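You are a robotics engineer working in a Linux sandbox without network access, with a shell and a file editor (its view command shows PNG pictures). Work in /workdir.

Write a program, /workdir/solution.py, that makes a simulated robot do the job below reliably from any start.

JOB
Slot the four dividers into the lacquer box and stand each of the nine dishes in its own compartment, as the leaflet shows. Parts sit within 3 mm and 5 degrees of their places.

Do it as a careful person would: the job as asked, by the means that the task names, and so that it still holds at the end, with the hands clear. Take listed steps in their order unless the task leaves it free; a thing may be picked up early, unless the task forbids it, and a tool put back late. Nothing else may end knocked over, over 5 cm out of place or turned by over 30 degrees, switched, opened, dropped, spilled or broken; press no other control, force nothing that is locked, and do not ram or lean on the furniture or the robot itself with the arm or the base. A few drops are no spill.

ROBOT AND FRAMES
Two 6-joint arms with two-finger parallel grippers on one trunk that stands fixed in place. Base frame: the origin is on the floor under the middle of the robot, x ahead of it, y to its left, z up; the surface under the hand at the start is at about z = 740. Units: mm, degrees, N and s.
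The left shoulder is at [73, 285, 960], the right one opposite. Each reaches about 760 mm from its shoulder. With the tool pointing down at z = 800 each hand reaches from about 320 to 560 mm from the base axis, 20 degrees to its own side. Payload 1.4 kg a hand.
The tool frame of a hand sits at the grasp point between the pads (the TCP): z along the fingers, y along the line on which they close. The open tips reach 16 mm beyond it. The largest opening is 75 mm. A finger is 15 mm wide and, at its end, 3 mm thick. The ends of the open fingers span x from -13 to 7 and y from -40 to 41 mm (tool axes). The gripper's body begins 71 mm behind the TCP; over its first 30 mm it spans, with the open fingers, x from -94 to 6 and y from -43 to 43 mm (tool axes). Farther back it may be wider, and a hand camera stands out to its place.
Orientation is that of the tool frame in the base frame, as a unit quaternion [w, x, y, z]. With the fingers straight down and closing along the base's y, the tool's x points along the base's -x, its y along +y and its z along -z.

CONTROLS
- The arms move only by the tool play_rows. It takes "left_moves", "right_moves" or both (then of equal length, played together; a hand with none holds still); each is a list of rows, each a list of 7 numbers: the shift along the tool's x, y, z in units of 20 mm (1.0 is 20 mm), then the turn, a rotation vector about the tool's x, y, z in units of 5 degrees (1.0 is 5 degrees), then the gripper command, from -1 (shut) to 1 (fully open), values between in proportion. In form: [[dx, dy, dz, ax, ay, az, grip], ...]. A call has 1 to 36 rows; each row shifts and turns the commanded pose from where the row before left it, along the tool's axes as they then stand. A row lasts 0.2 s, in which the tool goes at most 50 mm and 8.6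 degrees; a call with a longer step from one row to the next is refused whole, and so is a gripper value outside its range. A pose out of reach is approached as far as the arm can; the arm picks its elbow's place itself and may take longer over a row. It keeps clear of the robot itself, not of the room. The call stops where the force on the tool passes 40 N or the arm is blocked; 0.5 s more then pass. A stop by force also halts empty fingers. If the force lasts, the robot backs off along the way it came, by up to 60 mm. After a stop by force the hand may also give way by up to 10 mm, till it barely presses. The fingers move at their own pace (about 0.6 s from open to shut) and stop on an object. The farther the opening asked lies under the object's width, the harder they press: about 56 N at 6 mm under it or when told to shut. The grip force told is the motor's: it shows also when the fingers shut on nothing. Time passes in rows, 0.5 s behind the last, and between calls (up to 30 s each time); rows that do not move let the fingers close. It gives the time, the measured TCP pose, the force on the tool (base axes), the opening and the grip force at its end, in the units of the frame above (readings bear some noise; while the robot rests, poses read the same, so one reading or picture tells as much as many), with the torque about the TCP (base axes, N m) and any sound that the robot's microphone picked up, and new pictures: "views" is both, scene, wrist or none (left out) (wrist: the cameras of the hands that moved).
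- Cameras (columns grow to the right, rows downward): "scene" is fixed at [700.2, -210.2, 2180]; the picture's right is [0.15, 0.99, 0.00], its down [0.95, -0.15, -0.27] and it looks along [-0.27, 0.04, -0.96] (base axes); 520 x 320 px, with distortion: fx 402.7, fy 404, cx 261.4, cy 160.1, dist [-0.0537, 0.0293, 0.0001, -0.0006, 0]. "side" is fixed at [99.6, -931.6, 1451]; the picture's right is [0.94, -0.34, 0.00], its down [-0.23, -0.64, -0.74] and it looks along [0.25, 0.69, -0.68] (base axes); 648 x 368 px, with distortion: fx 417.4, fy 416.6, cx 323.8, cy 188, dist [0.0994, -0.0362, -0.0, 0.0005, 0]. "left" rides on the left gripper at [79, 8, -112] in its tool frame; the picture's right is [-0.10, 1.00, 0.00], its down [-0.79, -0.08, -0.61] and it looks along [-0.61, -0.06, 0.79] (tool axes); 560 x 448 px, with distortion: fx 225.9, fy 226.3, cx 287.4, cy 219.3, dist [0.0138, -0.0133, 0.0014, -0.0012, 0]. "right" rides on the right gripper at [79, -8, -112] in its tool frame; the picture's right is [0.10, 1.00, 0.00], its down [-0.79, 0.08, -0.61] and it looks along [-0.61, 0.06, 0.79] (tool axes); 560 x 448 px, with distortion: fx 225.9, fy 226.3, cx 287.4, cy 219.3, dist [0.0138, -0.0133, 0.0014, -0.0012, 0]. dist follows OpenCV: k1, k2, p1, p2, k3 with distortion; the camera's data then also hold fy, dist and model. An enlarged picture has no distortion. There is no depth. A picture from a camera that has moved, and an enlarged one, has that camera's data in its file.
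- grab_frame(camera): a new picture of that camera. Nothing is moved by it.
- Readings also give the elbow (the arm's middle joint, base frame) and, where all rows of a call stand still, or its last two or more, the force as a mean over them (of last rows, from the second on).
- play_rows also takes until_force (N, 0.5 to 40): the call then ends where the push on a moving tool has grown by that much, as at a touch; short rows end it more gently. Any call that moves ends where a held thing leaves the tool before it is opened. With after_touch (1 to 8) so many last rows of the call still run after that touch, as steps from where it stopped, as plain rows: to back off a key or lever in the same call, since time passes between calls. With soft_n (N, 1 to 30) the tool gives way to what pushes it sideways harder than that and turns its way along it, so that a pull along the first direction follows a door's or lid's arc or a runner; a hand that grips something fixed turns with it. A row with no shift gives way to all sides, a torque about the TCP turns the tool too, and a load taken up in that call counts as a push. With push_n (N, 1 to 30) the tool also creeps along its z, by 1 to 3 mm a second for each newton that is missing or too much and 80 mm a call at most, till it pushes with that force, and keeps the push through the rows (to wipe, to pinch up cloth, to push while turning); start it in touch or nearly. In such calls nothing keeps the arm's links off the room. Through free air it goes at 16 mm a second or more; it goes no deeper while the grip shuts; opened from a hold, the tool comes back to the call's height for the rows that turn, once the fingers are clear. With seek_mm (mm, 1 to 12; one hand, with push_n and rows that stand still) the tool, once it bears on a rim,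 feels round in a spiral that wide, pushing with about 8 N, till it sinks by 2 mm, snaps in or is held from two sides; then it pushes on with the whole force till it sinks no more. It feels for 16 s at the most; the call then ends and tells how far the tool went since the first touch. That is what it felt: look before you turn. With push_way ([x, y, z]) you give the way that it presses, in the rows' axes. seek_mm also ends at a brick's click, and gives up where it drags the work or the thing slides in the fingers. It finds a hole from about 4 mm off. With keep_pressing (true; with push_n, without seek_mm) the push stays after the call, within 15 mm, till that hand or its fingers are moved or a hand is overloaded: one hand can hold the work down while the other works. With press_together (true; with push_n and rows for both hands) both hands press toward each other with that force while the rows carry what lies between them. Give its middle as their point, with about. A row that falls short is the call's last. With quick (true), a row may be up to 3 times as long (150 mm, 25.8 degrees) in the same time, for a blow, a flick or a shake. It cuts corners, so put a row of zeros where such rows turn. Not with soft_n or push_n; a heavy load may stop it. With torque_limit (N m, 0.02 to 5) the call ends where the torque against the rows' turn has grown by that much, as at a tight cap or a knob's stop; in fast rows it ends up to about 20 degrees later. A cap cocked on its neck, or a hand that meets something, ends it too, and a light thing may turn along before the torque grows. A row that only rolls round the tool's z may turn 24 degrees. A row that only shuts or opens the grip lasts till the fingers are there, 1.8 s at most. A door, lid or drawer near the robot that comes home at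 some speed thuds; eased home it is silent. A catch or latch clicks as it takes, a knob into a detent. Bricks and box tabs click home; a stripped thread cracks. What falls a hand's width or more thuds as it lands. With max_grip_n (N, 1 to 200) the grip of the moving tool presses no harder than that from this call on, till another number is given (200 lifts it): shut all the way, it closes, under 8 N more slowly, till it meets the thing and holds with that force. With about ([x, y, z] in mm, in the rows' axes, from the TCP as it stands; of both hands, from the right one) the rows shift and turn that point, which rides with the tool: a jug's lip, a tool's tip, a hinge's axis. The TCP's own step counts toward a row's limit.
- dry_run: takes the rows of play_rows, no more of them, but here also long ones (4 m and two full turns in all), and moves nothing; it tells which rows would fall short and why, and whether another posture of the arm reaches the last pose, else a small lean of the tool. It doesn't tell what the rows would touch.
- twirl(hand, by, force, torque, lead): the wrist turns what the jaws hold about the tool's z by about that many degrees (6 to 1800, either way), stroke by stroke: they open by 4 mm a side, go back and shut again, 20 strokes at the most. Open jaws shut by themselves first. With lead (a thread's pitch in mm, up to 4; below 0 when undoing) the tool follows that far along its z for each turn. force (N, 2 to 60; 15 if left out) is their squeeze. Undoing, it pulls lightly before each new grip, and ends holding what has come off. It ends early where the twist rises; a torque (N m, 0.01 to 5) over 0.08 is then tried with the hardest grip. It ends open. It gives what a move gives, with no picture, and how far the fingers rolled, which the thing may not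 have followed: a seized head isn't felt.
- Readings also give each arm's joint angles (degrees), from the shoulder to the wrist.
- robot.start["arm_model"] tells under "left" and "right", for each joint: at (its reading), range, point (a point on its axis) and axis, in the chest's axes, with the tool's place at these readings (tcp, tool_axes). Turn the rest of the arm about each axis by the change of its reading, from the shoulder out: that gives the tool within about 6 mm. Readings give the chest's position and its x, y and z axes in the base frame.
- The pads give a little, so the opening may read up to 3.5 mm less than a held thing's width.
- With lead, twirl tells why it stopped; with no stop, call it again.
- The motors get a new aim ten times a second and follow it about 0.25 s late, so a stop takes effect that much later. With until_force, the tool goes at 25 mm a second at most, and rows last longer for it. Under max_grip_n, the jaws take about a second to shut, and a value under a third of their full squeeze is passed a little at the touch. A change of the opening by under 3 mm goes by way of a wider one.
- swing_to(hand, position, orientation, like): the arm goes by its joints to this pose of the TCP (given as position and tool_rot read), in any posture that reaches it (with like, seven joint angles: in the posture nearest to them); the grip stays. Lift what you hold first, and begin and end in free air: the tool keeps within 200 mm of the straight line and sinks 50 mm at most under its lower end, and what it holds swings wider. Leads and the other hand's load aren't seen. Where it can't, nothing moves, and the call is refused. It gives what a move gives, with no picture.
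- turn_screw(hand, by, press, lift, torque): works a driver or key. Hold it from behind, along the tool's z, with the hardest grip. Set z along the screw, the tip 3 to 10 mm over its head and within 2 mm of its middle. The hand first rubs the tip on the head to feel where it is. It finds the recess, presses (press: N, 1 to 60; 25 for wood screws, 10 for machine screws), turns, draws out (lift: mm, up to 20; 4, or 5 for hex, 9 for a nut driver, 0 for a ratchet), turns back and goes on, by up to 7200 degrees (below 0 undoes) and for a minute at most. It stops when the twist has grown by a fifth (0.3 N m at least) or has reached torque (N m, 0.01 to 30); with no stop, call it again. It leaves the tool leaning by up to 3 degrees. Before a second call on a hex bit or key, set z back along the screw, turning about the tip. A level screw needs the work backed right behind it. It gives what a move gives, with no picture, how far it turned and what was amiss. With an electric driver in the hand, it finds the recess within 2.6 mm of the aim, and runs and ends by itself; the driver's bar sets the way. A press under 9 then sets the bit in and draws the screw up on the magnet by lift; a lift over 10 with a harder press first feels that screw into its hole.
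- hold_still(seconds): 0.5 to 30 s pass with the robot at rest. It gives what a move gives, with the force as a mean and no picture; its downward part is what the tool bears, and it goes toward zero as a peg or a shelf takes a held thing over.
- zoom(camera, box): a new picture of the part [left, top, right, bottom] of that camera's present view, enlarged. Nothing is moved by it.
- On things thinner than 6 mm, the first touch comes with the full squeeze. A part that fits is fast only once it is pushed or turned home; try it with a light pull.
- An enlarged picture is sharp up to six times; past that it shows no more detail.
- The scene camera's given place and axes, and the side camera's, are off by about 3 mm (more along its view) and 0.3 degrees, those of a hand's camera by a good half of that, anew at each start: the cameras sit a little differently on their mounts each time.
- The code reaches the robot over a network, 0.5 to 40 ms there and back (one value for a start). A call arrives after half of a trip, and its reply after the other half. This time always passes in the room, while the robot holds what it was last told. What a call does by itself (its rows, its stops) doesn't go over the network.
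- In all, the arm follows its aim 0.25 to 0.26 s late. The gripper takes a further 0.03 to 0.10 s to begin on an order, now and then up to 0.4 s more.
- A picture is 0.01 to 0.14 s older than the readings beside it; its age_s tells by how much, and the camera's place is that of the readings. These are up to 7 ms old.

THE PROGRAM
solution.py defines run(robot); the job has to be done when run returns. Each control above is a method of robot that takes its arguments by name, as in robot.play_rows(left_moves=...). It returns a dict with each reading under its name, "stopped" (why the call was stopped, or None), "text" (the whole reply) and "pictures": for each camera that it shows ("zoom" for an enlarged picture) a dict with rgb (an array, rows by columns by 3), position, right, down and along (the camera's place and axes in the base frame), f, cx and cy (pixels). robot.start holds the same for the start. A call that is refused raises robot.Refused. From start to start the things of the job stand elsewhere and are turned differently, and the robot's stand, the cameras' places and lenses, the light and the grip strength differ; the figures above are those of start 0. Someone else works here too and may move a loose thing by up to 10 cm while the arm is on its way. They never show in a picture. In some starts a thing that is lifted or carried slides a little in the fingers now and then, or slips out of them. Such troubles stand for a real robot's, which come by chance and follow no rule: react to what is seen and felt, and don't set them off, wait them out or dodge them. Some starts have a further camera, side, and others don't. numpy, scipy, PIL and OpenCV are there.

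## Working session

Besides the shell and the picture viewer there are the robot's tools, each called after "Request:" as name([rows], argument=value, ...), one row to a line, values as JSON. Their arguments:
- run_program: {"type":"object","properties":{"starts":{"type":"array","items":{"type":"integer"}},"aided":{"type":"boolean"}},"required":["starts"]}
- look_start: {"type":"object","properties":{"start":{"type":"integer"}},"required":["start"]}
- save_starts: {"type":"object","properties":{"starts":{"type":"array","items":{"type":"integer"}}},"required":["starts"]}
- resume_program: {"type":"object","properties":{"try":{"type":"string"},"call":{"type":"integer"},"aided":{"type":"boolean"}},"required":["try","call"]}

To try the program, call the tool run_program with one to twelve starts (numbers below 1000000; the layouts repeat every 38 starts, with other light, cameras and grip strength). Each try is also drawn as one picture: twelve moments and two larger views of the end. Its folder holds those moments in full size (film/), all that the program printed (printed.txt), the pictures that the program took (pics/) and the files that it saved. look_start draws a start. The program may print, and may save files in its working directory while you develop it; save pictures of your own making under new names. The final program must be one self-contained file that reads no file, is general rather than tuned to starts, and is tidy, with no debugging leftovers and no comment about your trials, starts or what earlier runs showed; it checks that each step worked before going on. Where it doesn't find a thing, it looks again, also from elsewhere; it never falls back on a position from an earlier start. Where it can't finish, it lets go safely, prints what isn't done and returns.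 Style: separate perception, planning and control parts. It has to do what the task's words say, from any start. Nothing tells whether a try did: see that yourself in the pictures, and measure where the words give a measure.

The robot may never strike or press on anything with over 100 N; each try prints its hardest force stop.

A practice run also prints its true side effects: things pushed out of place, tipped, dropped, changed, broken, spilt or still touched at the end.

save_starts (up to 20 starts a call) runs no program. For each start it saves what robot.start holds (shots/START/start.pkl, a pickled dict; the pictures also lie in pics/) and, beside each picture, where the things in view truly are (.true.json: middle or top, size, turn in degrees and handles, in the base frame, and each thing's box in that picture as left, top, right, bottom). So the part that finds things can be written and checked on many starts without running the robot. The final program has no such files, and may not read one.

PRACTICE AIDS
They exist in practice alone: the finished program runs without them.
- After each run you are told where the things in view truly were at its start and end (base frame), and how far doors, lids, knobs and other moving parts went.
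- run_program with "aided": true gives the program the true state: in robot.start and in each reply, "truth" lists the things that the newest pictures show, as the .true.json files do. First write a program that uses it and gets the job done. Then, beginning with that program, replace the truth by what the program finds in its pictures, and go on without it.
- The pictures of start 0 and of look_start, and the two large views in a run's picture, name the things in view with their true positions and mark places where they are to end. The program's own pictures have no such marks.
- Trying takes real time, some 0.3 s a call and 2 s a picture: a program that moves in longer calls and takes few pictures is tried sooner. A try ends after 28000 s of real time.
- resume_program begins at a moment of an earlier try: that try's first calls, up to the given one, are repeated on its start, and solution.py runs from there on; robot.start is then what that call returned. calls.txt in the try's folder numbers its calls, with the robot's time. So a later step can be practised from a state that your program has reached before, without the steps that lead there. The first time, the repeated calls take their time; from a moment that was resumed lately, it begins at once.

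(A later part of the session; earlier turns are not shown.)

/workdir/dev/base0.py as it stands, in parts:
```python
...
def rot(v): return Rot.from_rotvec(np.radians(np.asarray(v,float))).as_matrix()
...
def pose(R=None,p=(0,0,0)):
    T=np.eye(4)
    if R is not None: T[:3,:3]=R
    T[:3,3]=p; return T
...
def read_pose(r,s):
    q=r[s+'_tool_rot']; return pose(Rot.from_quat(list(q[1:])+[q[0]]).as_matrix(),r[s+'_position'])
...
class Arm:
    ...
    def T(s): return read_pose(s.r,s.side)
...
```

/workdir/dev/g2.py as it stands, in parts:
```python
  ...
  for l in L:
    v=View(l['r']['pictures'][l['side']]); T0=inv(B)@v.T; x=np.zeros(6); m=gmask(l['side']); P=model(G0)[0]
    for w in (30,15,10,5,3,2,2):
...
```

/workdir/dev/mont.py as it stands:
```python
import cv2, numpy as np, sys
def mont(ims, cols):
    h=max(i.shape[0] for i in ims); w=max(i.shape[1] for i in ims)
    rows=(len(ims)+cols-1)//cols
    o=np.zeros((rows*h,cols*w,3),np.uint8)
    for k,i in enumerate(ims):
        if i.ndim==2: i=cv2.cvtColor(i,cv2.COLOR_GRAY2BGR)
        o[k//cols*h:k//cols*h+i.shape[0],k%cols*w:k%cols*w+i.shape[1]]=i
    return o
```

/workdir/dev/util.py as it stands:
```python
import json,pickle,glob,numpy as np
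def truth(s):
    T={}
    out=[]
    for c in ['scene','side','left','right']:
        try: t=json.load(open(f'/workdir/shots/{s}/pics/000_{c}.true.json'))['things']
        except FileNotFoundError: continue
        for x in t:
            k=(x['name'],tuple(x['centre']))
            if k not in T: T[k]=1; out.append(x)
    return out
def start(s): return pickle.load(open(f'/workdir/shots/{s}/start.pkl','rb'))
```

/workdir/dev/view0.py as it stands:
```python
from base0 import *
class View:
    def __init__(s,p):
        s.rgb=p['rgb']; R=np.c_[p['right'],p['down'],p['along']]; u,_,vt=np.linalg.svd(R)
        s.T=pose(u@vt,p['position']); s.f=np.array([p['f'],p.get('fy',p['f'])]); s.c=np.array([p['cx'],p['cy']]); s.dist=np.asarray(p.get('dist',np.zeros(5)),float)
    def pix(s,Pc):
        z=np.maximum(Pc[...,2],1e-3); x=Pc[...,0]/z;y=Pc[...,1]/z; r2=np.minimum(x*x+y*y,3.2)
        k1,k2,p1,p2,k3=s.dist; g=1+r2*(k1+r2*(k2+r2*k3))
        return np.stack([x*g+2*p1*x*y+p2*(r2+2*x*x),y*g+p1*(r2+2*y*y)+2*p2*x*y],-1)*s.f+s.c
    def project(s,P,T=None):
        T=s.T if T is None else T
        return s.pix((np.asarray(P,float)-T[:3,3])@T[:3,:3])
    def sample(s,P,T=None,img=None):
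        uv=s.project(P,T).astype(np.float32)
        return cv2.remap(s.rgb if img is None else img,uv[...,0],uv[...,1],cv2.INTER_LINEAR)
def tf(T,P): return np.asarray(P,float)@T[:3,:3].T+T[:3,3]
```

Request:
run_program(starts=[0,15], aided=true)

```text
start 0: the program ran to its end; ended at 15 s after 12 calls; force stops 0; side effects: none; picture: runs/008_start0/film.png
truly, at the start (base frame, mm): lacquer box middle [368.0, -85.0, 755.0], turned -87.0 degrees; plain divider middle [404.0, 218.0, 755.0], turned 3.0 degrees; black divider middle [402.0, 268.0, 755.0], turned 3.0 degrees; plain divider middle [410.0, 118.0, 755.0], turned 3.0 degrees; black divider middle [407.0, 168.0, 755.0], turned 3.0 degrees; black bean dish middle [461.0, -459.0, 764.0], turned 179.0 degrees; egg roll dish middle [547.0, -387.0, 764.0], turned 151.0 degrees; kelp roll dish middle [230.0, -384.0, 762.0], turned 112.0 degrees; fish cake dish middle [550.0, -140.0, 760.0], turned -166.0 degrees; prawn dish middle [315.0, -293.0, 764.0], turned 58.0 degrees; chestnut dish middle [320.0, -578.0, 760.0], turned -109.0 degrees; lotus root dish middle [334.0, -401.0, 764.0], turned 23.0 degrees; salmon roe dish middle [536.0, -471.0, 764.0], turned 57.0 degrees; carrot dish middle [429.0, -387.0, 764.0], turned -113.0 degrees; divider tray middle [406.0, 193.0, 746.0], turned -87.0 degrees; serving tray middle [415.0, -375.0, 746.0], turned -90.0 degrees
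truly, at the end (base frame, mm): lacquer box middle [368.0, -85.0, 755.0], turned -87.0 degrees; plain divider middle [404.0, 218.0, 755.0], turned 3.0 degrees; black divider middle [402.0, 268.0, 755.0], turned 3.0 degrees; plain divider middle [410.0, 118.0, 755.0], turned 3.0 degrees; black divider middle [407.0, 168.0, 755.0], turned 3.0 degrees; black bean dish middle [461.0, -459.0, 764.0], turned 179.0 degrees; egg roll dish middle [547.0, -387.0, 764.0], turned 151.0 degrees; kelp roll dish middle [230.0, -384.0, 762.0], turned 112.0 degrees; fish cake dish middle [550.0, -140.0, 760.0], turned -166.0 degrees; prawn dish middle [315.0, -293.0, 764.0], turned 58.0 degrees; chestnut dish middle [320.0, -578.0, 760.0], turned -109.0 degrees; lotus root dish middle [334.0, -401.0, 764.0], turned 23.0 degrees; salmon roe dish middle [536.0, -471.0, 764.0], turned 57.0 degrees; carrot dish middle [429.0, -387.0, 764.0], turned -113.0 degrees

start 15: the program ran to its end; ended at 15 s after 12 calls; force stops 0; side effects: none; picture: runs/008_start15/film.png
truly, at the start (base frame, mm): lacquer box middle [346.0, -47.0, 755.0], turned 87.0 degrees; plain divider middle [358.0, 270.0, 755.0], turned -5.0 degrees; black divider middle [362.0, 320.0, 755.0], turned -5.0 degrees; plain divider middle [350.0, 171.0, 755.0], turned -5.0 degrees; black divider middle [354.0, 220.0, 755.0], turned -5.0 degrees; black bean dish middle [365.0, -407.0, 764.0], turned -90.0 degrees; egg roll dish middle [545.0, -468.0, 760.0], turned 86.0 degrees; kelp roll dish middle [372.0, -322.0, 764.0], turned -101.0 degrees; fish cake dish middle [368.0, -498.0, 760.0], turned -156.0 degrees; prawn dish middle [269.0, -229.0, 764.0], turned 110.0 degrees; chestnut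 dish middle [177.0, -268.0, 760.0], turned 84.0 degrees; lotus root dish middle [228.0, -489.0, 760.0], turned -57.0 degrees; salmon roe dish middle [497.0, -268.0, 765.0], turned 59.0 degrees; carrot dish middle [467.0, -349.0, 764.0], turned -111.0 degrees; serving tray middle [365.0, -325.0, 746.0], turned -90.0 degrees; divider tray middle [356.0, 245.0, 746.0], turned -95.0 degrees
truly, at the end (base frame, mm): lacquer box middle [346.0, -47.0, 755.0], turned 87.0 degrees; plain divider middle [358.0, 270.0, 755.0], turned -5.0 degrees; black divider middle [362.0, 320.0, 755.0], turned -5.0 degrees; plain divider middle [350.0, 171.0, 755.0], turned -5.0 degrees; black divider middle [354.0, 220.0, 755.0], turned -5.0 degrees; black bean dish middle [365.0, -407.0, 764.0], turned -90.0 degrees; egg roll dish middle [545.0, -468.0, 760.0], turned 86.0 degrees; kelp roll dish middle [372.0, -322.0, 764.0], turned -101.0 degrees; fish cake dish middle [368.0, -498.0, 760.0], turned -156.0 degrees; prawn dish middle [269.0, -229.0, 764.0], turned 110.0 degrees; chestnut dish middle [177.0, -268.0, 760.0], turned 84.0 degrees; lotus root dish middle [228.0, -489.0, 760.0], turned -57.0 degrees; salmon roe dish middle [497.0, -268.0, 765.0], turned 59.0 degrees; carrot dish middle [467.0, -349.0, 764.0], turned -111.0 degrees; divider tray middle [356.0, 245.0, 746.0], turned -95.0 degrees
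```

```bash
cd /workdir; python3 -c "
import sys,glob,pickle; sys.path.insert(0,'dev')
from mont import *
log=pickle.load(open('runs/008_start15/log.pkl','rb'))
cv2.imwrite('dev/a.png',mont([t['rgb'][...,::-1] for t in log['tiles']],3))
"
```

```text
(no output)
```

View /workdir/dev/a.png

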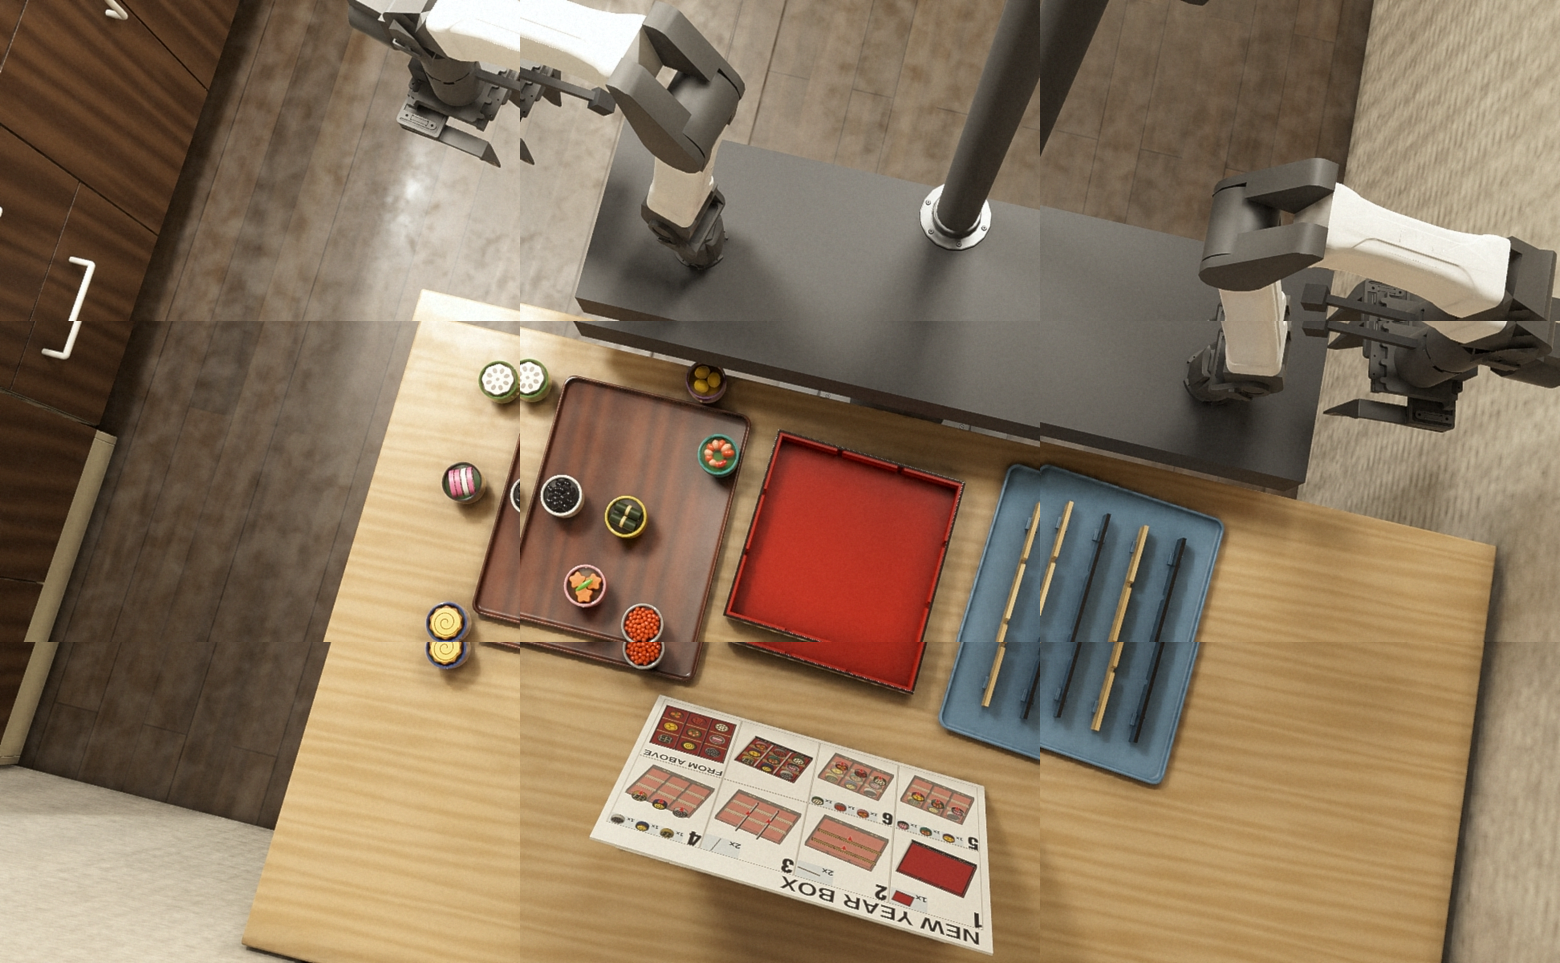

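```bash
cd /workdir; cat > dev/g4.py <<'E'
import sys; sys.path.insert(0,'dev')
from view0 import *; from mont import *
log,jl=pickle.load(open('runs/007_start3/log.pkl','rb'))
H=[l for l in log if l['tag']=='hand'];Z=[l for l in log if l['tag']=='hz']
def grid(im,x0,y0,s,st=20):
    im=np.ascontiguousarray(np.uint8(255*(im[...,::-1]/255)**.6))
    for k in range(-2000,2000,st):
        u=int((k-x0)*s);v=int((k-y0)*s)
        cv2.line(im,(u,0),(u,2000),(0,200,0),1);cv2.putText(im,str(k),(u+1,12),0,.35,(255,0,0));cv2.line(im,(0,v),(2000,v),(0,200,0),1);cv2.putText(im,str(k),(0,v-1),0,.35,(255,0,0))
    return im
ims=[]
for k,y in ((0,40),(0,-8),(2,None)):
    v=View(Z[k]['r']['pictures']['zoom']); tl=read_pose(H[k]['r'],'left')[:3,3]
    E=pose(None,tl+[-2,-5,0])@pose(rot([-2,-2,-.3]))@pose(None,-tl); T=read_pose(H[k]['other'],'right'); T[:3,:3]=rot([0,1,-1.2])@T[:3,:3]
    A,Zz=np.meshgrid(np.arange(-120,120,.45),np.arange(-180,40,.45))
    P=np.stack([A,A*0+y,Zz],-1) if y is not None else np.stack([A*0+6,A,Zz],-1)
    ims.append(grid(v.sample(tf(T,P),E@v.T),-120,-180,1/.45))
log=pickle.load(open('runs/008_start15/log.pkl','rb'))
v=View(log['scene'])
for z in (893,740):
    Y,X=np.meshgrid(np.arange(-600,470,2),np.arange(-300,680,2)); ims.append(grid(v.sample(np.stack([X,Y,X*0+z],-1)),-600,-300,.5,100))
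cv2.imwrite('dev/a.png',mont(ims,3))
E
python3 dev/g4.py
```

```text
Traceback (most recent call last):
  File "/workdir/dev/g4.py", line 13, in <module>
    v=View(Z[k]['r']['pictures']['zoom']); tl=read_pose(H[k]['r'],'left')[:3,3]
                                              ~~~~~~~~~^^^^^^^^^^^^^^^^^^
  File "/workdir/dev/base0.py", line 13, in read_pose
    q=r[s+'_tool_rot']; return pose(Rot.from_quat(list(q[1:])+[q[0]]).as_matrix(),r[s+'_position'])
      ~^^^^^^^^^^^^^^^
KeyError: 'left_tool_rot'
```

View /workdir/dev/a.png

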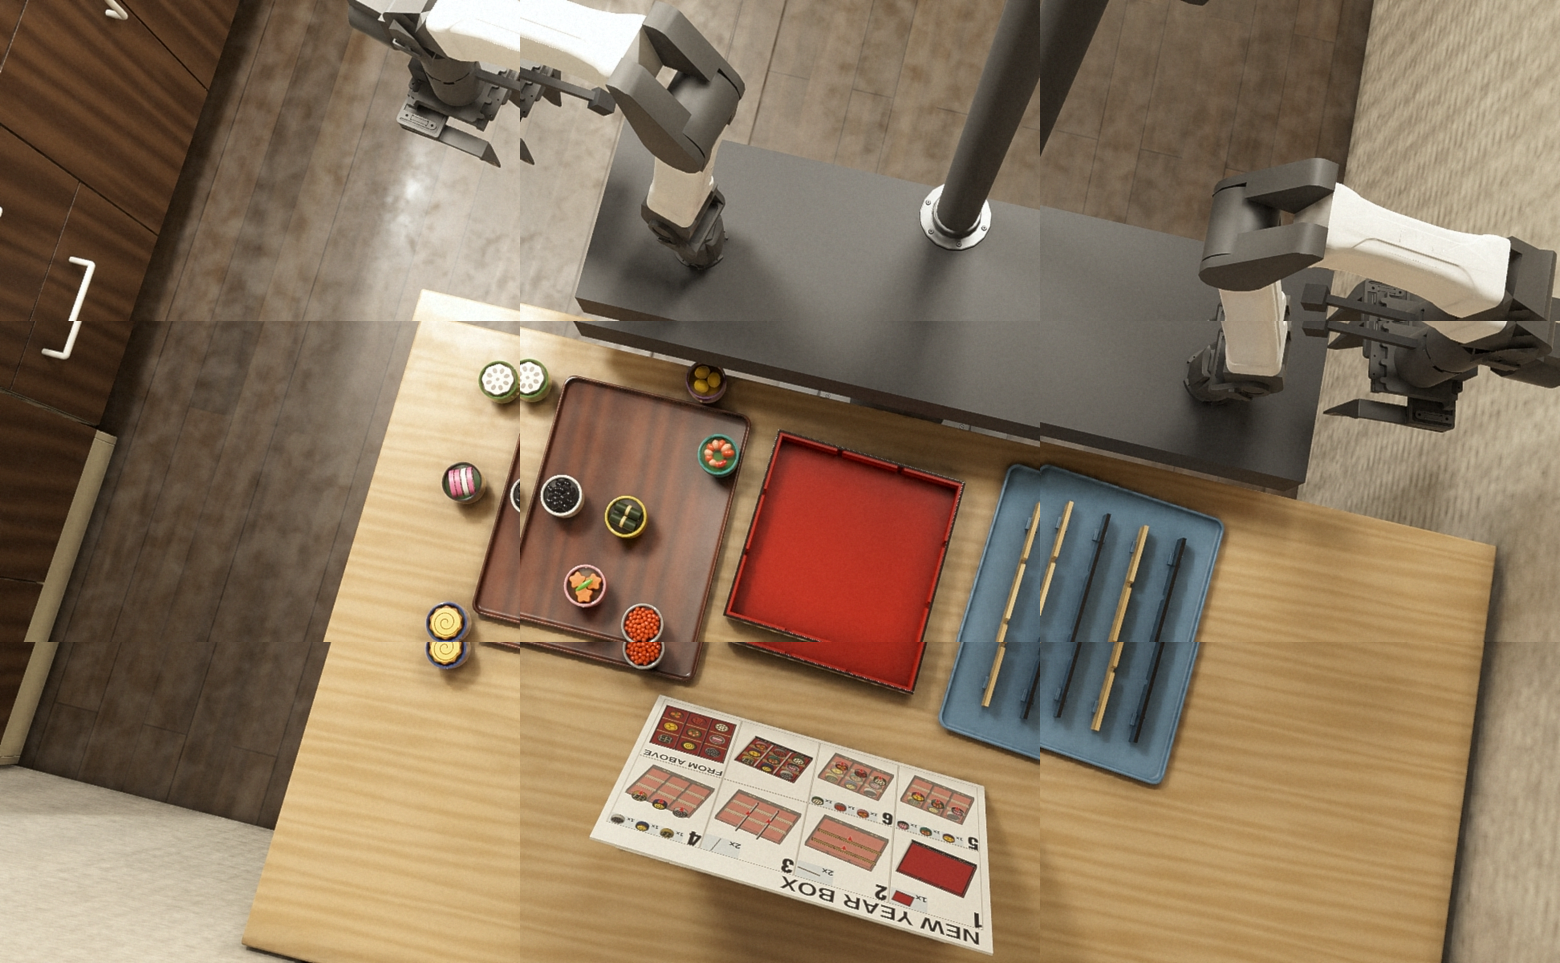

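```bash
cd /workdir; rm dev/a.png; sed -i "s/read_pose(H\[k\]\['r'\],'left')/read_pose(H[k]['other'],'left')/" dev/g4.py; python3 dev/g4.py
```

```text
(no output)
```

View /workdir/dev/a.png

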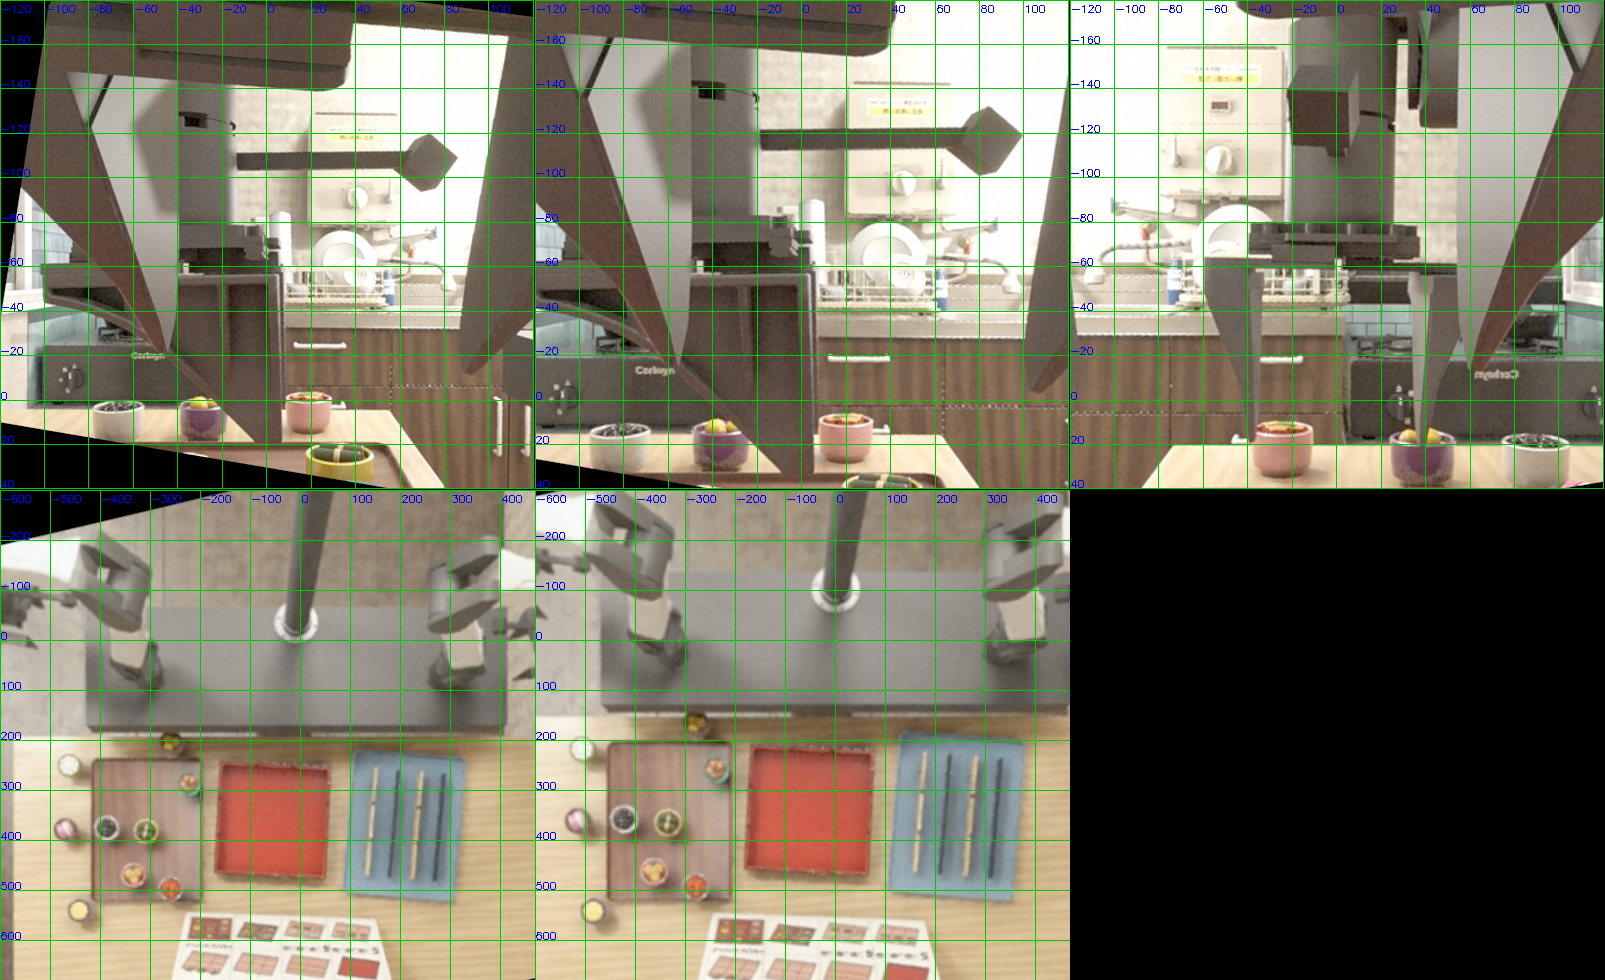

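```bash
cd /workdir; mkdir -p src
cat > src/p0_base.py <<'E'
"""Fill the New Year box: four dividers into their slots, then nine dishes into their compartments.

The fixed camera gives the layout of the table. The hand cameras give the true pose of the hand, the box and
the held part, by fitting the known shapes to edges in the picture, and every fine move is closed over them.
Lengths are in mm, angles in degrees, poses are 4 x 4 matrices.
"""
import base64
from dataclasses import dataclass

import cv2
import numpy as np
from scipy.optimize import least_squares, linear_sum_assignment
from scipy.spatial.transform import Rotation

# ======================================================================================================
# The parts, the robot and plain geometry
# ======================================================================================================

TABLE_Z = 740.0

# The box's frame lies in the middle of its underside, with x toward the back row.
BOX_OUTER, BOX_INNER, BOX_LINER = 122.55, 119.2, 115.7
BOX_TOP, BOX_FLOOR = 30.0, 4.0
SLOT_AT, SLOT_HALF = 39.5, 2.8

# A divider's frame lies in the middle of its lower edge, with x along it.
BAR_HALF, BAR_SIDE, BAR_TOP = 118.5, 2.5, 23.0
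NOTCH_MOUTH = 4.9

# A dish's frame lies in the middle of its foot.
DISH_RADIUS, DISH_BORE, DISH_RIM, DISH_TOP = 25.5, 22.5, 35.0, 40.0

# The arm: first axis, shoulder offset, upper arm, forearm (with its crank), wrist link and wrist centre to TCP.
ARM_ROOT = {"left": np.array([60.0, 300.0, 960.0]), "right": np.array([60.0, -300.0, 960.0])}
SHOULDER, UPPER_ARM, FOREARM, CRANK, WRIST = 20.0, 264.0, 252.24, 13.76, 74.0
WRIST_TO_TCP = np.array([44.0, 0.0, 166.33])
JOINT_MIN = np.array([-148.0, -88.0, CRANK, -88.0, -88.0, -118.0])
JOINT_MAX = np.array([148.0, 118.0, 175.0, 88.0, 88.0, 118.0])
TOOL_DOWN = np.diag([-1.0, 1.0, -1.0])
FULL_OPENING = 75.0

# A finger in sections, from its tip up: z, least x and thickness. Its edge toward the camera is straight.
FINGER = np.array([[16, -6, 3], [0, -22, 6], [-20, -45, 12], [-45, -95, 21], [-57, -95, 24]], float)
FINGER_FRONT = 6.5

X, Y, Z = np.eye(3)
inv = np.linalg.inv


def turn(vector):
    """Rotation matrices from rotation vectors."""
    return Rotation.from_rotvec(np.array(vector, float), degrees=True).as_matrix()


def turn_of(matrix):
    """The rotation vector of a rotation or a pose."""
    return Rotation.from_matrix(np.array(matrix[..., :3, :3])).as_rotvec(degrees=True)


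def pose(position=(0, 0, 0), rotation=np.eye(3)):
    position = np.asarray(position, float)
    result = np.zeros(np.broadcast_shapes(position.shape[:-1], rotation.shape[:-2]) + (4, 4))
    result[..., :3, :3], result[..., :3, 3], result[..., 3, 3] = rotation, position, 1.0
    return result


def level_pose(position, yaw):
    return pose(position, turn(Z * yaw))


def nudge(step):
    """The pose for a small shift and turn, given as six numbers."""
    return pose(step[:3], turn(step[3:6]))


def raised(frame, height):
    return pose(Z * height) @ frame


def apply(frame, points):
    return np.asarray(points, float) @ frame[:3, :3].T + frame[:3, 3]


def wrap(angle, period=360.0):
    return (angle + period / 2) % period - period / 2


def yaw_of(frame):
    return np.degrees(np.arctan2(frame[..., 1, 0], frame[..., 0, 0]))


def tilt_of(frame):
    return np.degrees(np.arccos(np.clip(frame[2, 2], -1, 1)))


def unit(vectors):
    return vectors / (np.linalg.norm(vectors, axis=-1, keepdims=True) + 1e-12)


def circle(count):
    angles = np.arange(count) * 2 * np.pi / count
    return np.stack([np.cos(angles), np.sin(angles), 0 * angles], -1)


def forward(side, joints):
    """The tool's pose for the joints: swing, shoulder, elbow, wrist pitch, wrist side, roll."""
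    swing, shoulder, elbow, pitch, sideways, roll = joints
    links = np.radians([shoulder, shoulder + elbow - CRANK, shoulder + elbow + pitch])
    lengths = np.array([UPPER_ARM, FOREARM, WRIST])
    plane, nod, tip, spin = turn([Z * swing, Y * (shoulder + elbow + pitch - 180), X * sideways, Z * roll])
    wrist = ARM_ROOT[side] + plane @ [SHOULDER + lengths @ np.sin(links), 0, lengths @ np.cos(links)]
    rotation = plane @ nod @ tip @ spin @ TOOL_DOWN
    return pose(wrist + rotation @ WRIST_TO_TCP, rotation)


def inverse(side, tool):
    """The joints for one or many tool poses; NaN where the arm is too short."""
    wrist = tool[..., :3, 3] - tool[..., :3, :3] @ WRIST_TO_TCP - ARM_ROOT[side]
    swing = np.arctan2(wrist[..., 1], wrist[..., 0])
    hand = turn(-np.degrees(swing)[..., None] * Z) @ tool[..., :3, :3] @ TOOL_DOWN
    nod = np.arctan2(hand[..., 0, 2], hand[..., 2, 2])
    sideways = -np.arcsin(np.clip(hand[..., 1, 2], -1, 1))
    roll = np.arctan2(hand[..., 1, 0], hand[..., 1, 1])
    out = np.hypot(wrist[..., 0], wrist[..., 1]) - SHOULDER + WRIST * np.sin(nod)
    up = wrist[..., 2] + WRIST * np.cos(nod)
    cosine = (out ** 2 + up ** 2 - UPPER_ARM ** 2 - FOREARM ** 2) / (2 * UPPER_ARM * FOREARM)
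    bend = np.arccos(np.where(np.abs(cosine) <= 1, cosine, np.nan))
    shoulder = np.arctan2(out, up) - np.arctan2(FOREARM * np.sin(bend), UPPER_ARM + FOREARM * np.cos(bend))
    elbow = bend + np.radians(CRANK)
    return np.degrees(np.stack([swing, shoulder, elbow, nod - shoulder - elbow + np.pi, sideways, roll], -1))


E
cat > src/p1_edges.py <<'E'
# ======================================================================================================
# Perception: pictures, and shapes fitted to their edges
# ======================================================================================================

class View:
    """A picture with its camera. The pose is the given one until a better one is put in its place."""

    def __init__(self, picture):
        self.rgb = picture["rgb"].astype(np.float32)
        self.smooth = cv2.GaussianBlur(self.rgb, (0, 0), 0.7)
        self.size = np.array(self.rgb.shape[1::-1])
        left, _, right = np.linalg.svd(np.column_stack([picture["right"], picture["down"], picture["along"]]))
        self.pose = pose(picture["position"], left @ right)
        self.focal = np.array([picture["f"], picture.get("fy", picture["f"])])
        self.centre = np.array([picture["cx"], picture["cy"]])
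        self.distortion = np.asarray(picture.get("dist", np.zeros(5)), float)
        self.hidden = np.zeros(self.rgb.shape[:2], np.uint8)

    def project(self, points):
        local = (np.asarray(points, float) - self.pose[:3, 3]) @ self.pose[:3, :3]
        x, y = np.moveaxis(local[..., :2] / np.maximum(local[..., 2:], 0.5), -1, 0)
        k1, k2, p1, p2, k3 = self.distortion
        r2 = x * x + y * y
        gain = 1 + r2 * (k1 + r2 * (k2 + r2 * k3))
        bent = np.stack([x * gain + 2 * p1 * x * y + p2 * (r2 + 2 * x * x),
                         y * gain + 2 * p2 * x * y + p1 * (r2 + 2 * y * y)], -1)
        return np.where((r2 < 3)[..., None], bent, np.stack([x, y], -1)) * self.focal + self.centre

    def on_plane(self, pixels, height):
        """Where the rays through these pixels meet a level plane."""
        flat = (np.asarray(pixels, float).reshape(-1, 1, 2) - self.centre) / self.focal
        flat = cv2.undistortPoints(flat, np.eye(3), self.distortion).reshape(-1, 2)
        rays = np.column_stack([flat, np.ones(len(flat))]) @ self.pose[:3, :3].T
        return self.pose[:3, 3] + rays * ((height - self.pose[2, 3]) / rays[:, 2:])

    def shows(self, pixels, hidden=None):
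        inside = ((pixels >= 2) & (pixels <= self.size - 3)).all(-1)
        column, row = np.moveaxis(np.clip(np.rint(pixels), 0, self.size - 1).astype(int), -1, 0)
        return inside & ((self.hidden if hidden is None else hidden)[row, column] == 0)

    def colours(self, pixels, image=None):
        return cv2.remap(self.smooth if image is None else image, pixels.astype(np.float32), None,
                         cv2.INTER_LINEAR, borderMode=cv2.BORDER_REPLICATE)

    def pixels_per_mm(self, point):
        return self.focal[0] / max((point - self.pose[:3, 3]) @ self.pose[:3, 2], 60.0)

    def covered(self, solids, margin=3):
        """The hidden part of the picture, with these convex solids added to it."""
        mask = self.hidden.copy()
        for corners in solids:
            ahead = corners[(corners - self.pose[:3, 3]) @ self.pose[:3, 2] > 8]
            if len(ahead) > 2:
                outline = cv2.convexHull(np.rint(self.project(ahead)).astype(np.int32))
                cv2.fillConvexPoly(mask, outline, 1)
                cv2.polylines(mask, [outline], True, 1, 2 * margin)
        return mask


# An edge sample is four vectors: its place, the edge's direction, the side toward which the colour measure
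# grows, and that measure as weights on red, green and blue. ANY_CHANGE takes every change of colour.
REDNESS, BLUENESS, WOODINESS = np.array([1.0, -1.0, 0.0]), np.array([-0.6, 0.0, 1.0]), np.array([0.7, 0.0, -0.7])
LIGHTNESS, GLOW, ANY_CHANGE = np.array([0.0, 1.0, 0.0]), np.array([1.0, 0.0, 0.0]), np.zeros(3)


def edge_samples(places, along, toward, measure):
    return np.stack(np.broadcast_arrays(np.asarray(places, float), along, toward, measure), 1)


def edge_line(start, end, toward, measure, spacing=3.0):
    start, end = np.array(start, float), np.array(end, float)
    count = max(2, int(round(np.linalg.norm(end - start) / spacing)) + 1)
    return edge_samples(np.linspace(start, end, count), unit(end - start), toward, measure)


def moved_edges(frame, edges):
    result = edges.copy()
    result[:, :3] = edges[:, :3] @ frame[:3, :3].T
    result[:, 0] += frame[:3, 3]
    return result


@dataclass
class Fit:
    pose: np.ndarray
    share: float        # of the edge samples in view, the part that lies on an edge of the picture
    count: int          # edge samples in view

    def holds(self, share, count=20):
        return self.share >= share and self.count >= count


def edge_candidates(view, pixels, normals, measures, reach, hidden, keep=5):
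    """Offsets along each normal at which the picture has an edge of the right kind, and a weight for each."""
    steps = np.arange(-np.ceil(reach) - 1.5, np.ceil(reach) + 1.6, 0.5)
    across = pixels[:, None] + steps[:, None] * normals[:, None]
    beside = normals[:, None, ::-1] * [1, -1]
    profile = sum(view.colours(across + k * beside) for k in (-1, 0, 1)) / 3
    slope = profile[:, 4:] - profile[:, :-4]
    strength = np.where(measures.any(1)[:, None], np.einsum("nsc,nc->ns", slope, measures),
                        0.7 * np.linalg.norm(slope, axis=2))
    before, here, after = strength[:, :-2], strength[:, 1:-1], strength[:, 2:]
    peaks = np.where((here >= before) & (here > after) & view.shows(across[:, 3:-3], hidden), here, 0)
    offsets = steps[3:-3] + 0.25 * (before - after) / np.minimum(before - 2 * here + after, -1e-6) * (peaks > 0)
    best = np.argsort(-peaks, axis=1)[:, :keep]
    peaks = np.maximum(np.take_along_axis(peaks, best, 1) - 3, 0)
    return np.take_along_axis(offsets, best, 1), peaks / (peaks + 8)


def anneal(starts, jacobian, offsets, weights, so_far, widths):
    """Pull each start onto the candidates by soft assignment; give the best step and each sample's support.

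    Steps are in units of the guess's uncertainty, so the prior on the whole step is a unit normal.
    """
    steps = starts
    trust = min(1.0, 80 / len(jacobian))
    pairs = (jacobian[:, :, None] * jacobian[:, None]).reshape(len(jacobian), -1)
    for width in widths:
        near = weights * np.exp(-0.5 * ((offsets - (steps @ jacobian.T)[..., None]) / width) ** 2)
        near *= trust / width ** 2 / (near.sum(-1, keepdims=True) + 0.15)
        normal = (near.sum(-1) @ pairs).reshape(-1, 6, 6) + np.eye(6)
        steps = np.linalg.solve(normal, ((near * offsets).sum(-1) @ jacobian - so_far)[..., None])[..., 0]
    support = (weights * np.exp(-0.5 * ((offsets - (steps @ jacobian.T)[..., None]) / (1.5 * widths[-1])) ** 2)).max(-1)
    best = np.argmax(2 * trust * support.sum(1) - 0.5 * ((steps + so_far) ** 2).sum(1))
    return steps[best], support[best]


def fit_shape(view, outline, guess, doubt, pivot=None, hidden=None):
    """Move a shape from its guessed pose onto the picture's edges.

    outline(eye) gives the shape's edge samples as seen from eye, both in the shape's frame. doubt tells how far
    the guess may be off, as a shift and a turn along the axes of pivot (the shape's own frame by default).
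    """
    pivot = guess if pivot is None else pivot
    doubt, rest = np.asarray(doubt, float), inv(pivot) @ guess
    scatter = np.random.default_rng(0).normal(size=(48, 6)) * np.linspace(0, 1.6, 48)[:, None] ** 0.5
    state, result = np.zeros(6), Fit(guess, 0.0, 0)

    def placed(amounts):
        return pivot @ nudge(amounts * doubt) @ rest

    for spread in (1.0, 0.2, 0.0):
        frame = placed(state)
        edges = outline(apply(inv(frame), view.pose[:3, 3]))
        edges = edges[view.shows(view.project(apply(frame, edges[:, 0])), hidden)]
        if len(edges) < 6:
            return Fit(guess, 0.0, len(edges))
        places, along, toward, measures = edges.transpose(1, 0, 2)
        pixels = view.project(apply(frame, places))
        normals = unit(view.project(apply(frame, places + 0.1 * along)) - pixels)[:, ::-1] * [1, -1]
        normals *= np.sign(((view.project(apply(frame, places + 0.1 * toward)) - pixels) * normals).sum(1))[:, None]
        jacobian = np.stack([((view.project(apply(placed(state + 0.01 * axis), places)) - pixels) * normals).sum(1)
                             for axis in np.eye(6)], 1) / 0.01
        unsure = spread * np.percentile(np.linalg.norm(jacobian, axis=1), 90)
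        offsets, weights = edge_candidates(view, pixels, normals, measures, min(3 + 3 * unsure, 70), hidden)
        widths = np.geomspace(1 + 0.6 * unsure, 0.6 + 0.06 * unsure, 8 if spread else 4)
        step, support = anneal(scatter[:48 if spread else 1] * spread, jacobian, offsets, weights, state, widths)
        state = state + step
        result = Fit(placed(state), float(np.mean(support > 0.2)), len(edges))
    return result


E
cat > src/p2_shapes.py <<'E'
def box_outline(eye, filled=()):
    """The rim and the slots, and the top edges of the dividers that are in; filled lists (kind, pose)."""
    edges = []
    pieces = ((-113, -SLOT_AT - 7), (-SLOT_AT + 7, SLOT_AT - 7), (SLOT_AT + 7, 113))
    for quarter in range(4):
        wall = level_pose((0, 0, 0), 90 * quarter)
        lines = [edge_line((BOX_OUTER, -119, BOX_TOP), (BOX_OUTER, 119, BOX_TOP), X, LIGHTNESS, 4)
                 ] if eye @ wall[:3, 0] < BOX_OUTER else []
        lines += [edge_line((BOX_INNER, a, BOX_TOP), (BOX_INNER, b, BOX_TOP), -X, REDNESS, 4) for a, b in pieces]
        for slot in (-SLOT_AT, SLOT_AT):
            mouth = apply(wall, (BOX_LINER, slot, 0))
            free = all(abs(apply(inv(frame), mouth)[1]) > 5 for _, frame in filled)
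            if free and BOX_LINER - eye @ wall[:3, 0] > 0.2 * eye[2]:
                lines += [edge_line((BOX_LINER, slot + side * SLOT_HALF, 10), (BOX_LINER, slot + side * SLOT_HALF, 25),
                                    side * Y, GLOW) for side in (-1, 1)]
        edges.append(moved_edges(wall, np.concatenate(lines)))
    for kind, frame in filled:
        across = apply(inv(frame), eye)[1]
        for side in (-1, 1):
            if kind == "plain" or side * across < BAR_SIDE:
                toward, measure = (-side * Y, LIGHTNESS) if kind == "plain" else (side * Y, REDNESS)
                edges += [moved_edges(frame, edge_line((a, side * BAR_SIDE, BAR_TOP), (b, side * BAR_SIDE, BAR_TOP),
                                                       toward, measure, 4)) for a, b in pieces]
    return np.concatenate(edges)


def cuboid(low, high):
    return np.array([[x, y, z] for x in (low[0], high[0]) for y in (low[1], high[1]) for z in (low[2], high[2])], float)


def finger_sections(opening, side):
    """The corners of each section of one finger, in the tool's frame."""
    return np.array([[(x, side * (opening / 2 + y), z) for x in (back, FINGER_FRONT) for y in (0, thickness)]
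                     for z, back, thickness in FINGER])


def gripper_solids(tool, opening):
    solids = [cuboid((-95, -45, -100), (8, 45, -55))]
    for side in (-1, 1):
        sections = finger_sections(opening, side)
        solids += [np.concatenate(pair) for pair in zip(sections, sections[1:])]
    return [apply(tool, solid) for solid in solids]


E
cat > dev/lib.py <<'E'
import glob,sys,pickle,json,time
sys.path.insert(0,'/workdir/dev')
from mont import mont
import util
for _f in sorted(glob.glob('/workdir/src/p*.py')): exec(compile(open(_f).read(),_f,'exec'))
np.set_printoptions(precision=2,suppress=True,linewidth=180)
def rpose(r,s):
    q=r[s+'_tool_rot']; return pose(r[s+'_position'],Rotation.from_quat(list(q[1:])+[q[0]]).as_matrix())
def draw(view,sets,mask=None,scale=1):
    im=np.ascontiguousarray(view.rgb[...,::-1].astype(np.uint8))
    if mask is not None: im[cv2.morphologyEx(mask,cv2.MORPH_GRADIENT,np.ones((2,2)))>0]=(255,0,255)
    im=cv2.resize(im,None,fx=scale,fy=scale,interpolation=cv2.INTER_CUBIC)
    for (fn,T),col in zip(sets,[(0,255,0),(255,255,0),(0,255,255),(255,0,0)]*9):
        p=view.project(apply(T,fn(apply(inv(T),view.pose[:3,3]))[:,0])); p=p[view.shows(p)]
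        for u in (p+.5)*scale-.5: cv2.circle(im,tuple(np.round(u*8).astype(int)),4,col,-1,cv2.LINE_AA,3)
    return im
E
cat > dev/t1.py <<'E'
from lib import *
log=pickle.load(open('/workdir/runs/006_start3/log.pkl','rb'))
B=level_pose([415,1,740],3.3); ims=[]
for l in log:
    if l['tag'][0]!='p': continue
    s=l['side']; v=View(l['r']['pictures'][s]); tool=rpose(l['r'],s); v.hidden=v.covered(gripper_solids(tool,75),6)
    t=time.time(); f=fit_shape(v,box_outline,B,[6,6,6,2.5,2.5,2.5],tool); t=time.time()-t
    E=B@inv(f.pose); p=tool[:3,3]
    print(s[0],l['tag'],f.count,round(f.share,2),apply(E,p)-p,turn_of(E),round(t,2))
    ims.append(draw(v,[(box_outline,f.pose)],v.hidden)[:330])
cv2.imwrite('/workdir/dev/a.png',mont([ims[i] for i in (4,6,11,18)],2))
E
python3 dev/t1.py
```

```text
l p0,0,200,0,0 372 0.99 [-0.1  -3.48 -1.9 ] [-2.07 -2.05 -0.25] 0.08
l p0,0,200,-45,0 382 0.99 [-0.39 -3.76 -2.28] [-1.83 -2.17 -0.17] 0.09
l p0,0,200,-90,0 389 0.99 [-0.51 -4.09 -2.26] [-1.86 -2.13 -0.18] 0.1
l p-40,0,100,-90,0 268 0.83 [-2.04 -7.3  -5.11] [-2.22 -1.69 -0.12] 0.06
l p40,0,100,-90,0 273 0.93 [  5.35 -15.1    1.61] [-2.7  -2.07 -0.5 ] 0.07
l p0,40,100,0,0 227 0.79 [-0.75 -3.71 -3.15] [-2.02 -2.   -0.54] 0.05
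l p0,-40,100,0,0 210 0.53 [ -9.35 -15.34   4.9 ] [-2.86 -4.    1.82] 0.05
l p0,0,100,-45,30 340 0.85 [-2.97 -4.43  2.49] [-1.7  -2.42 -1.04] 0.07
l p80,-80,100,-45,45 192 0.81 [-0.79 -0.65  5.14] [-1.4  -2.11 -1.27] 0.05
l p-80,80,120,-45,0 102 1.0 [-1.   -6.67 -3.02] [-2.55 -2.04 -0.44] 0.03
l p-80,-80,120,-45,0 198 0.95 [-0.45 -5.92 -5.34] [-2.15 -1.36 -0.23] 0.05
l p80,80,120,-45,0 353 0.88 [ 13.73 -15.72  15.01] [-4.7  -6.3  -0.43] 0.06
l p0,0,130,45,0 368 0.98 [-1.06 -1.22 -0.49] [-1.91 -2.03 -0.26] 0.08
l p0,0,200,0,0 336 0.99 [-0.04 -2.5  -1.88] [-1.89 -2.02 -0.15] 0.08
r p0,0,200,0,0 343 0.98 [ 5.74 -3.57 -1.51] [ 0.35  1.2  -1.29] 0.06
r p0,0,200,-45,0 353 0.98 [ 5.14 -2.62 -1.56] [ 0.14  1.19 -1.35] 0.07
r p0,0,200,-90,0 402 0.99 [ 4.58 -1.49 -1.16] [-0.13  1.07 -1.44] 0.07
r p-40,0,100,-90,0 217 0.89 [-1.09 -1.98 -3.52] [-0.36  1.14 -1.46] 0.05
r p40,0,100,-90,0 288 0.93 [-1.83  0.24 -3.7 ] [-0.08  1.65 -0.99] 0.06
r p0,40,100,0,0 207 0.97 [ 3.88 -1.58 -2.32] [ 0.08  1.24 -1.03] 0.05
r p0,-40,100,0,0 282 0.9 [ 5.52 -4.94 -2.39] [-0.24  1.   -1.35] 0.06
r p0,0,100,-45,30 349 0.91 [ 0.54 -0.7  -3.01] [-0.19  1.53 -0.45] 0.08
r p80,-80,100,-45,45 183 0.93 [ 2.08 -2.02 -3.8 ] [-0.84  1.14 -1.32] 0.05
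r p-80,80,120,-45,0 112 0.99 [ 0.87  0.58 -3.53] [ 0.76  0.61 -1.1 ] 0.04
r p-80,-80,120,-45,0 246 0.96 [ 4.24 -2.46 -2.2 ] [-0.33  1.21 -1.26] 0.05
r p80,80,120,-45,0 352 1.0 [ 0.74  0.98 -2.19] [ 0.35  1.03 -1.08] 0.07
r p0,0,130,45,0 350 0.85 [ 5.89 -7.17 -2.43] [-0.12  1.2  -1.39] 0.07
r p0,0,200,0,0 352 0.97 [ 6.01 -4.32 -1.71] [-0.04  0.95 -1.49] 0.07
```

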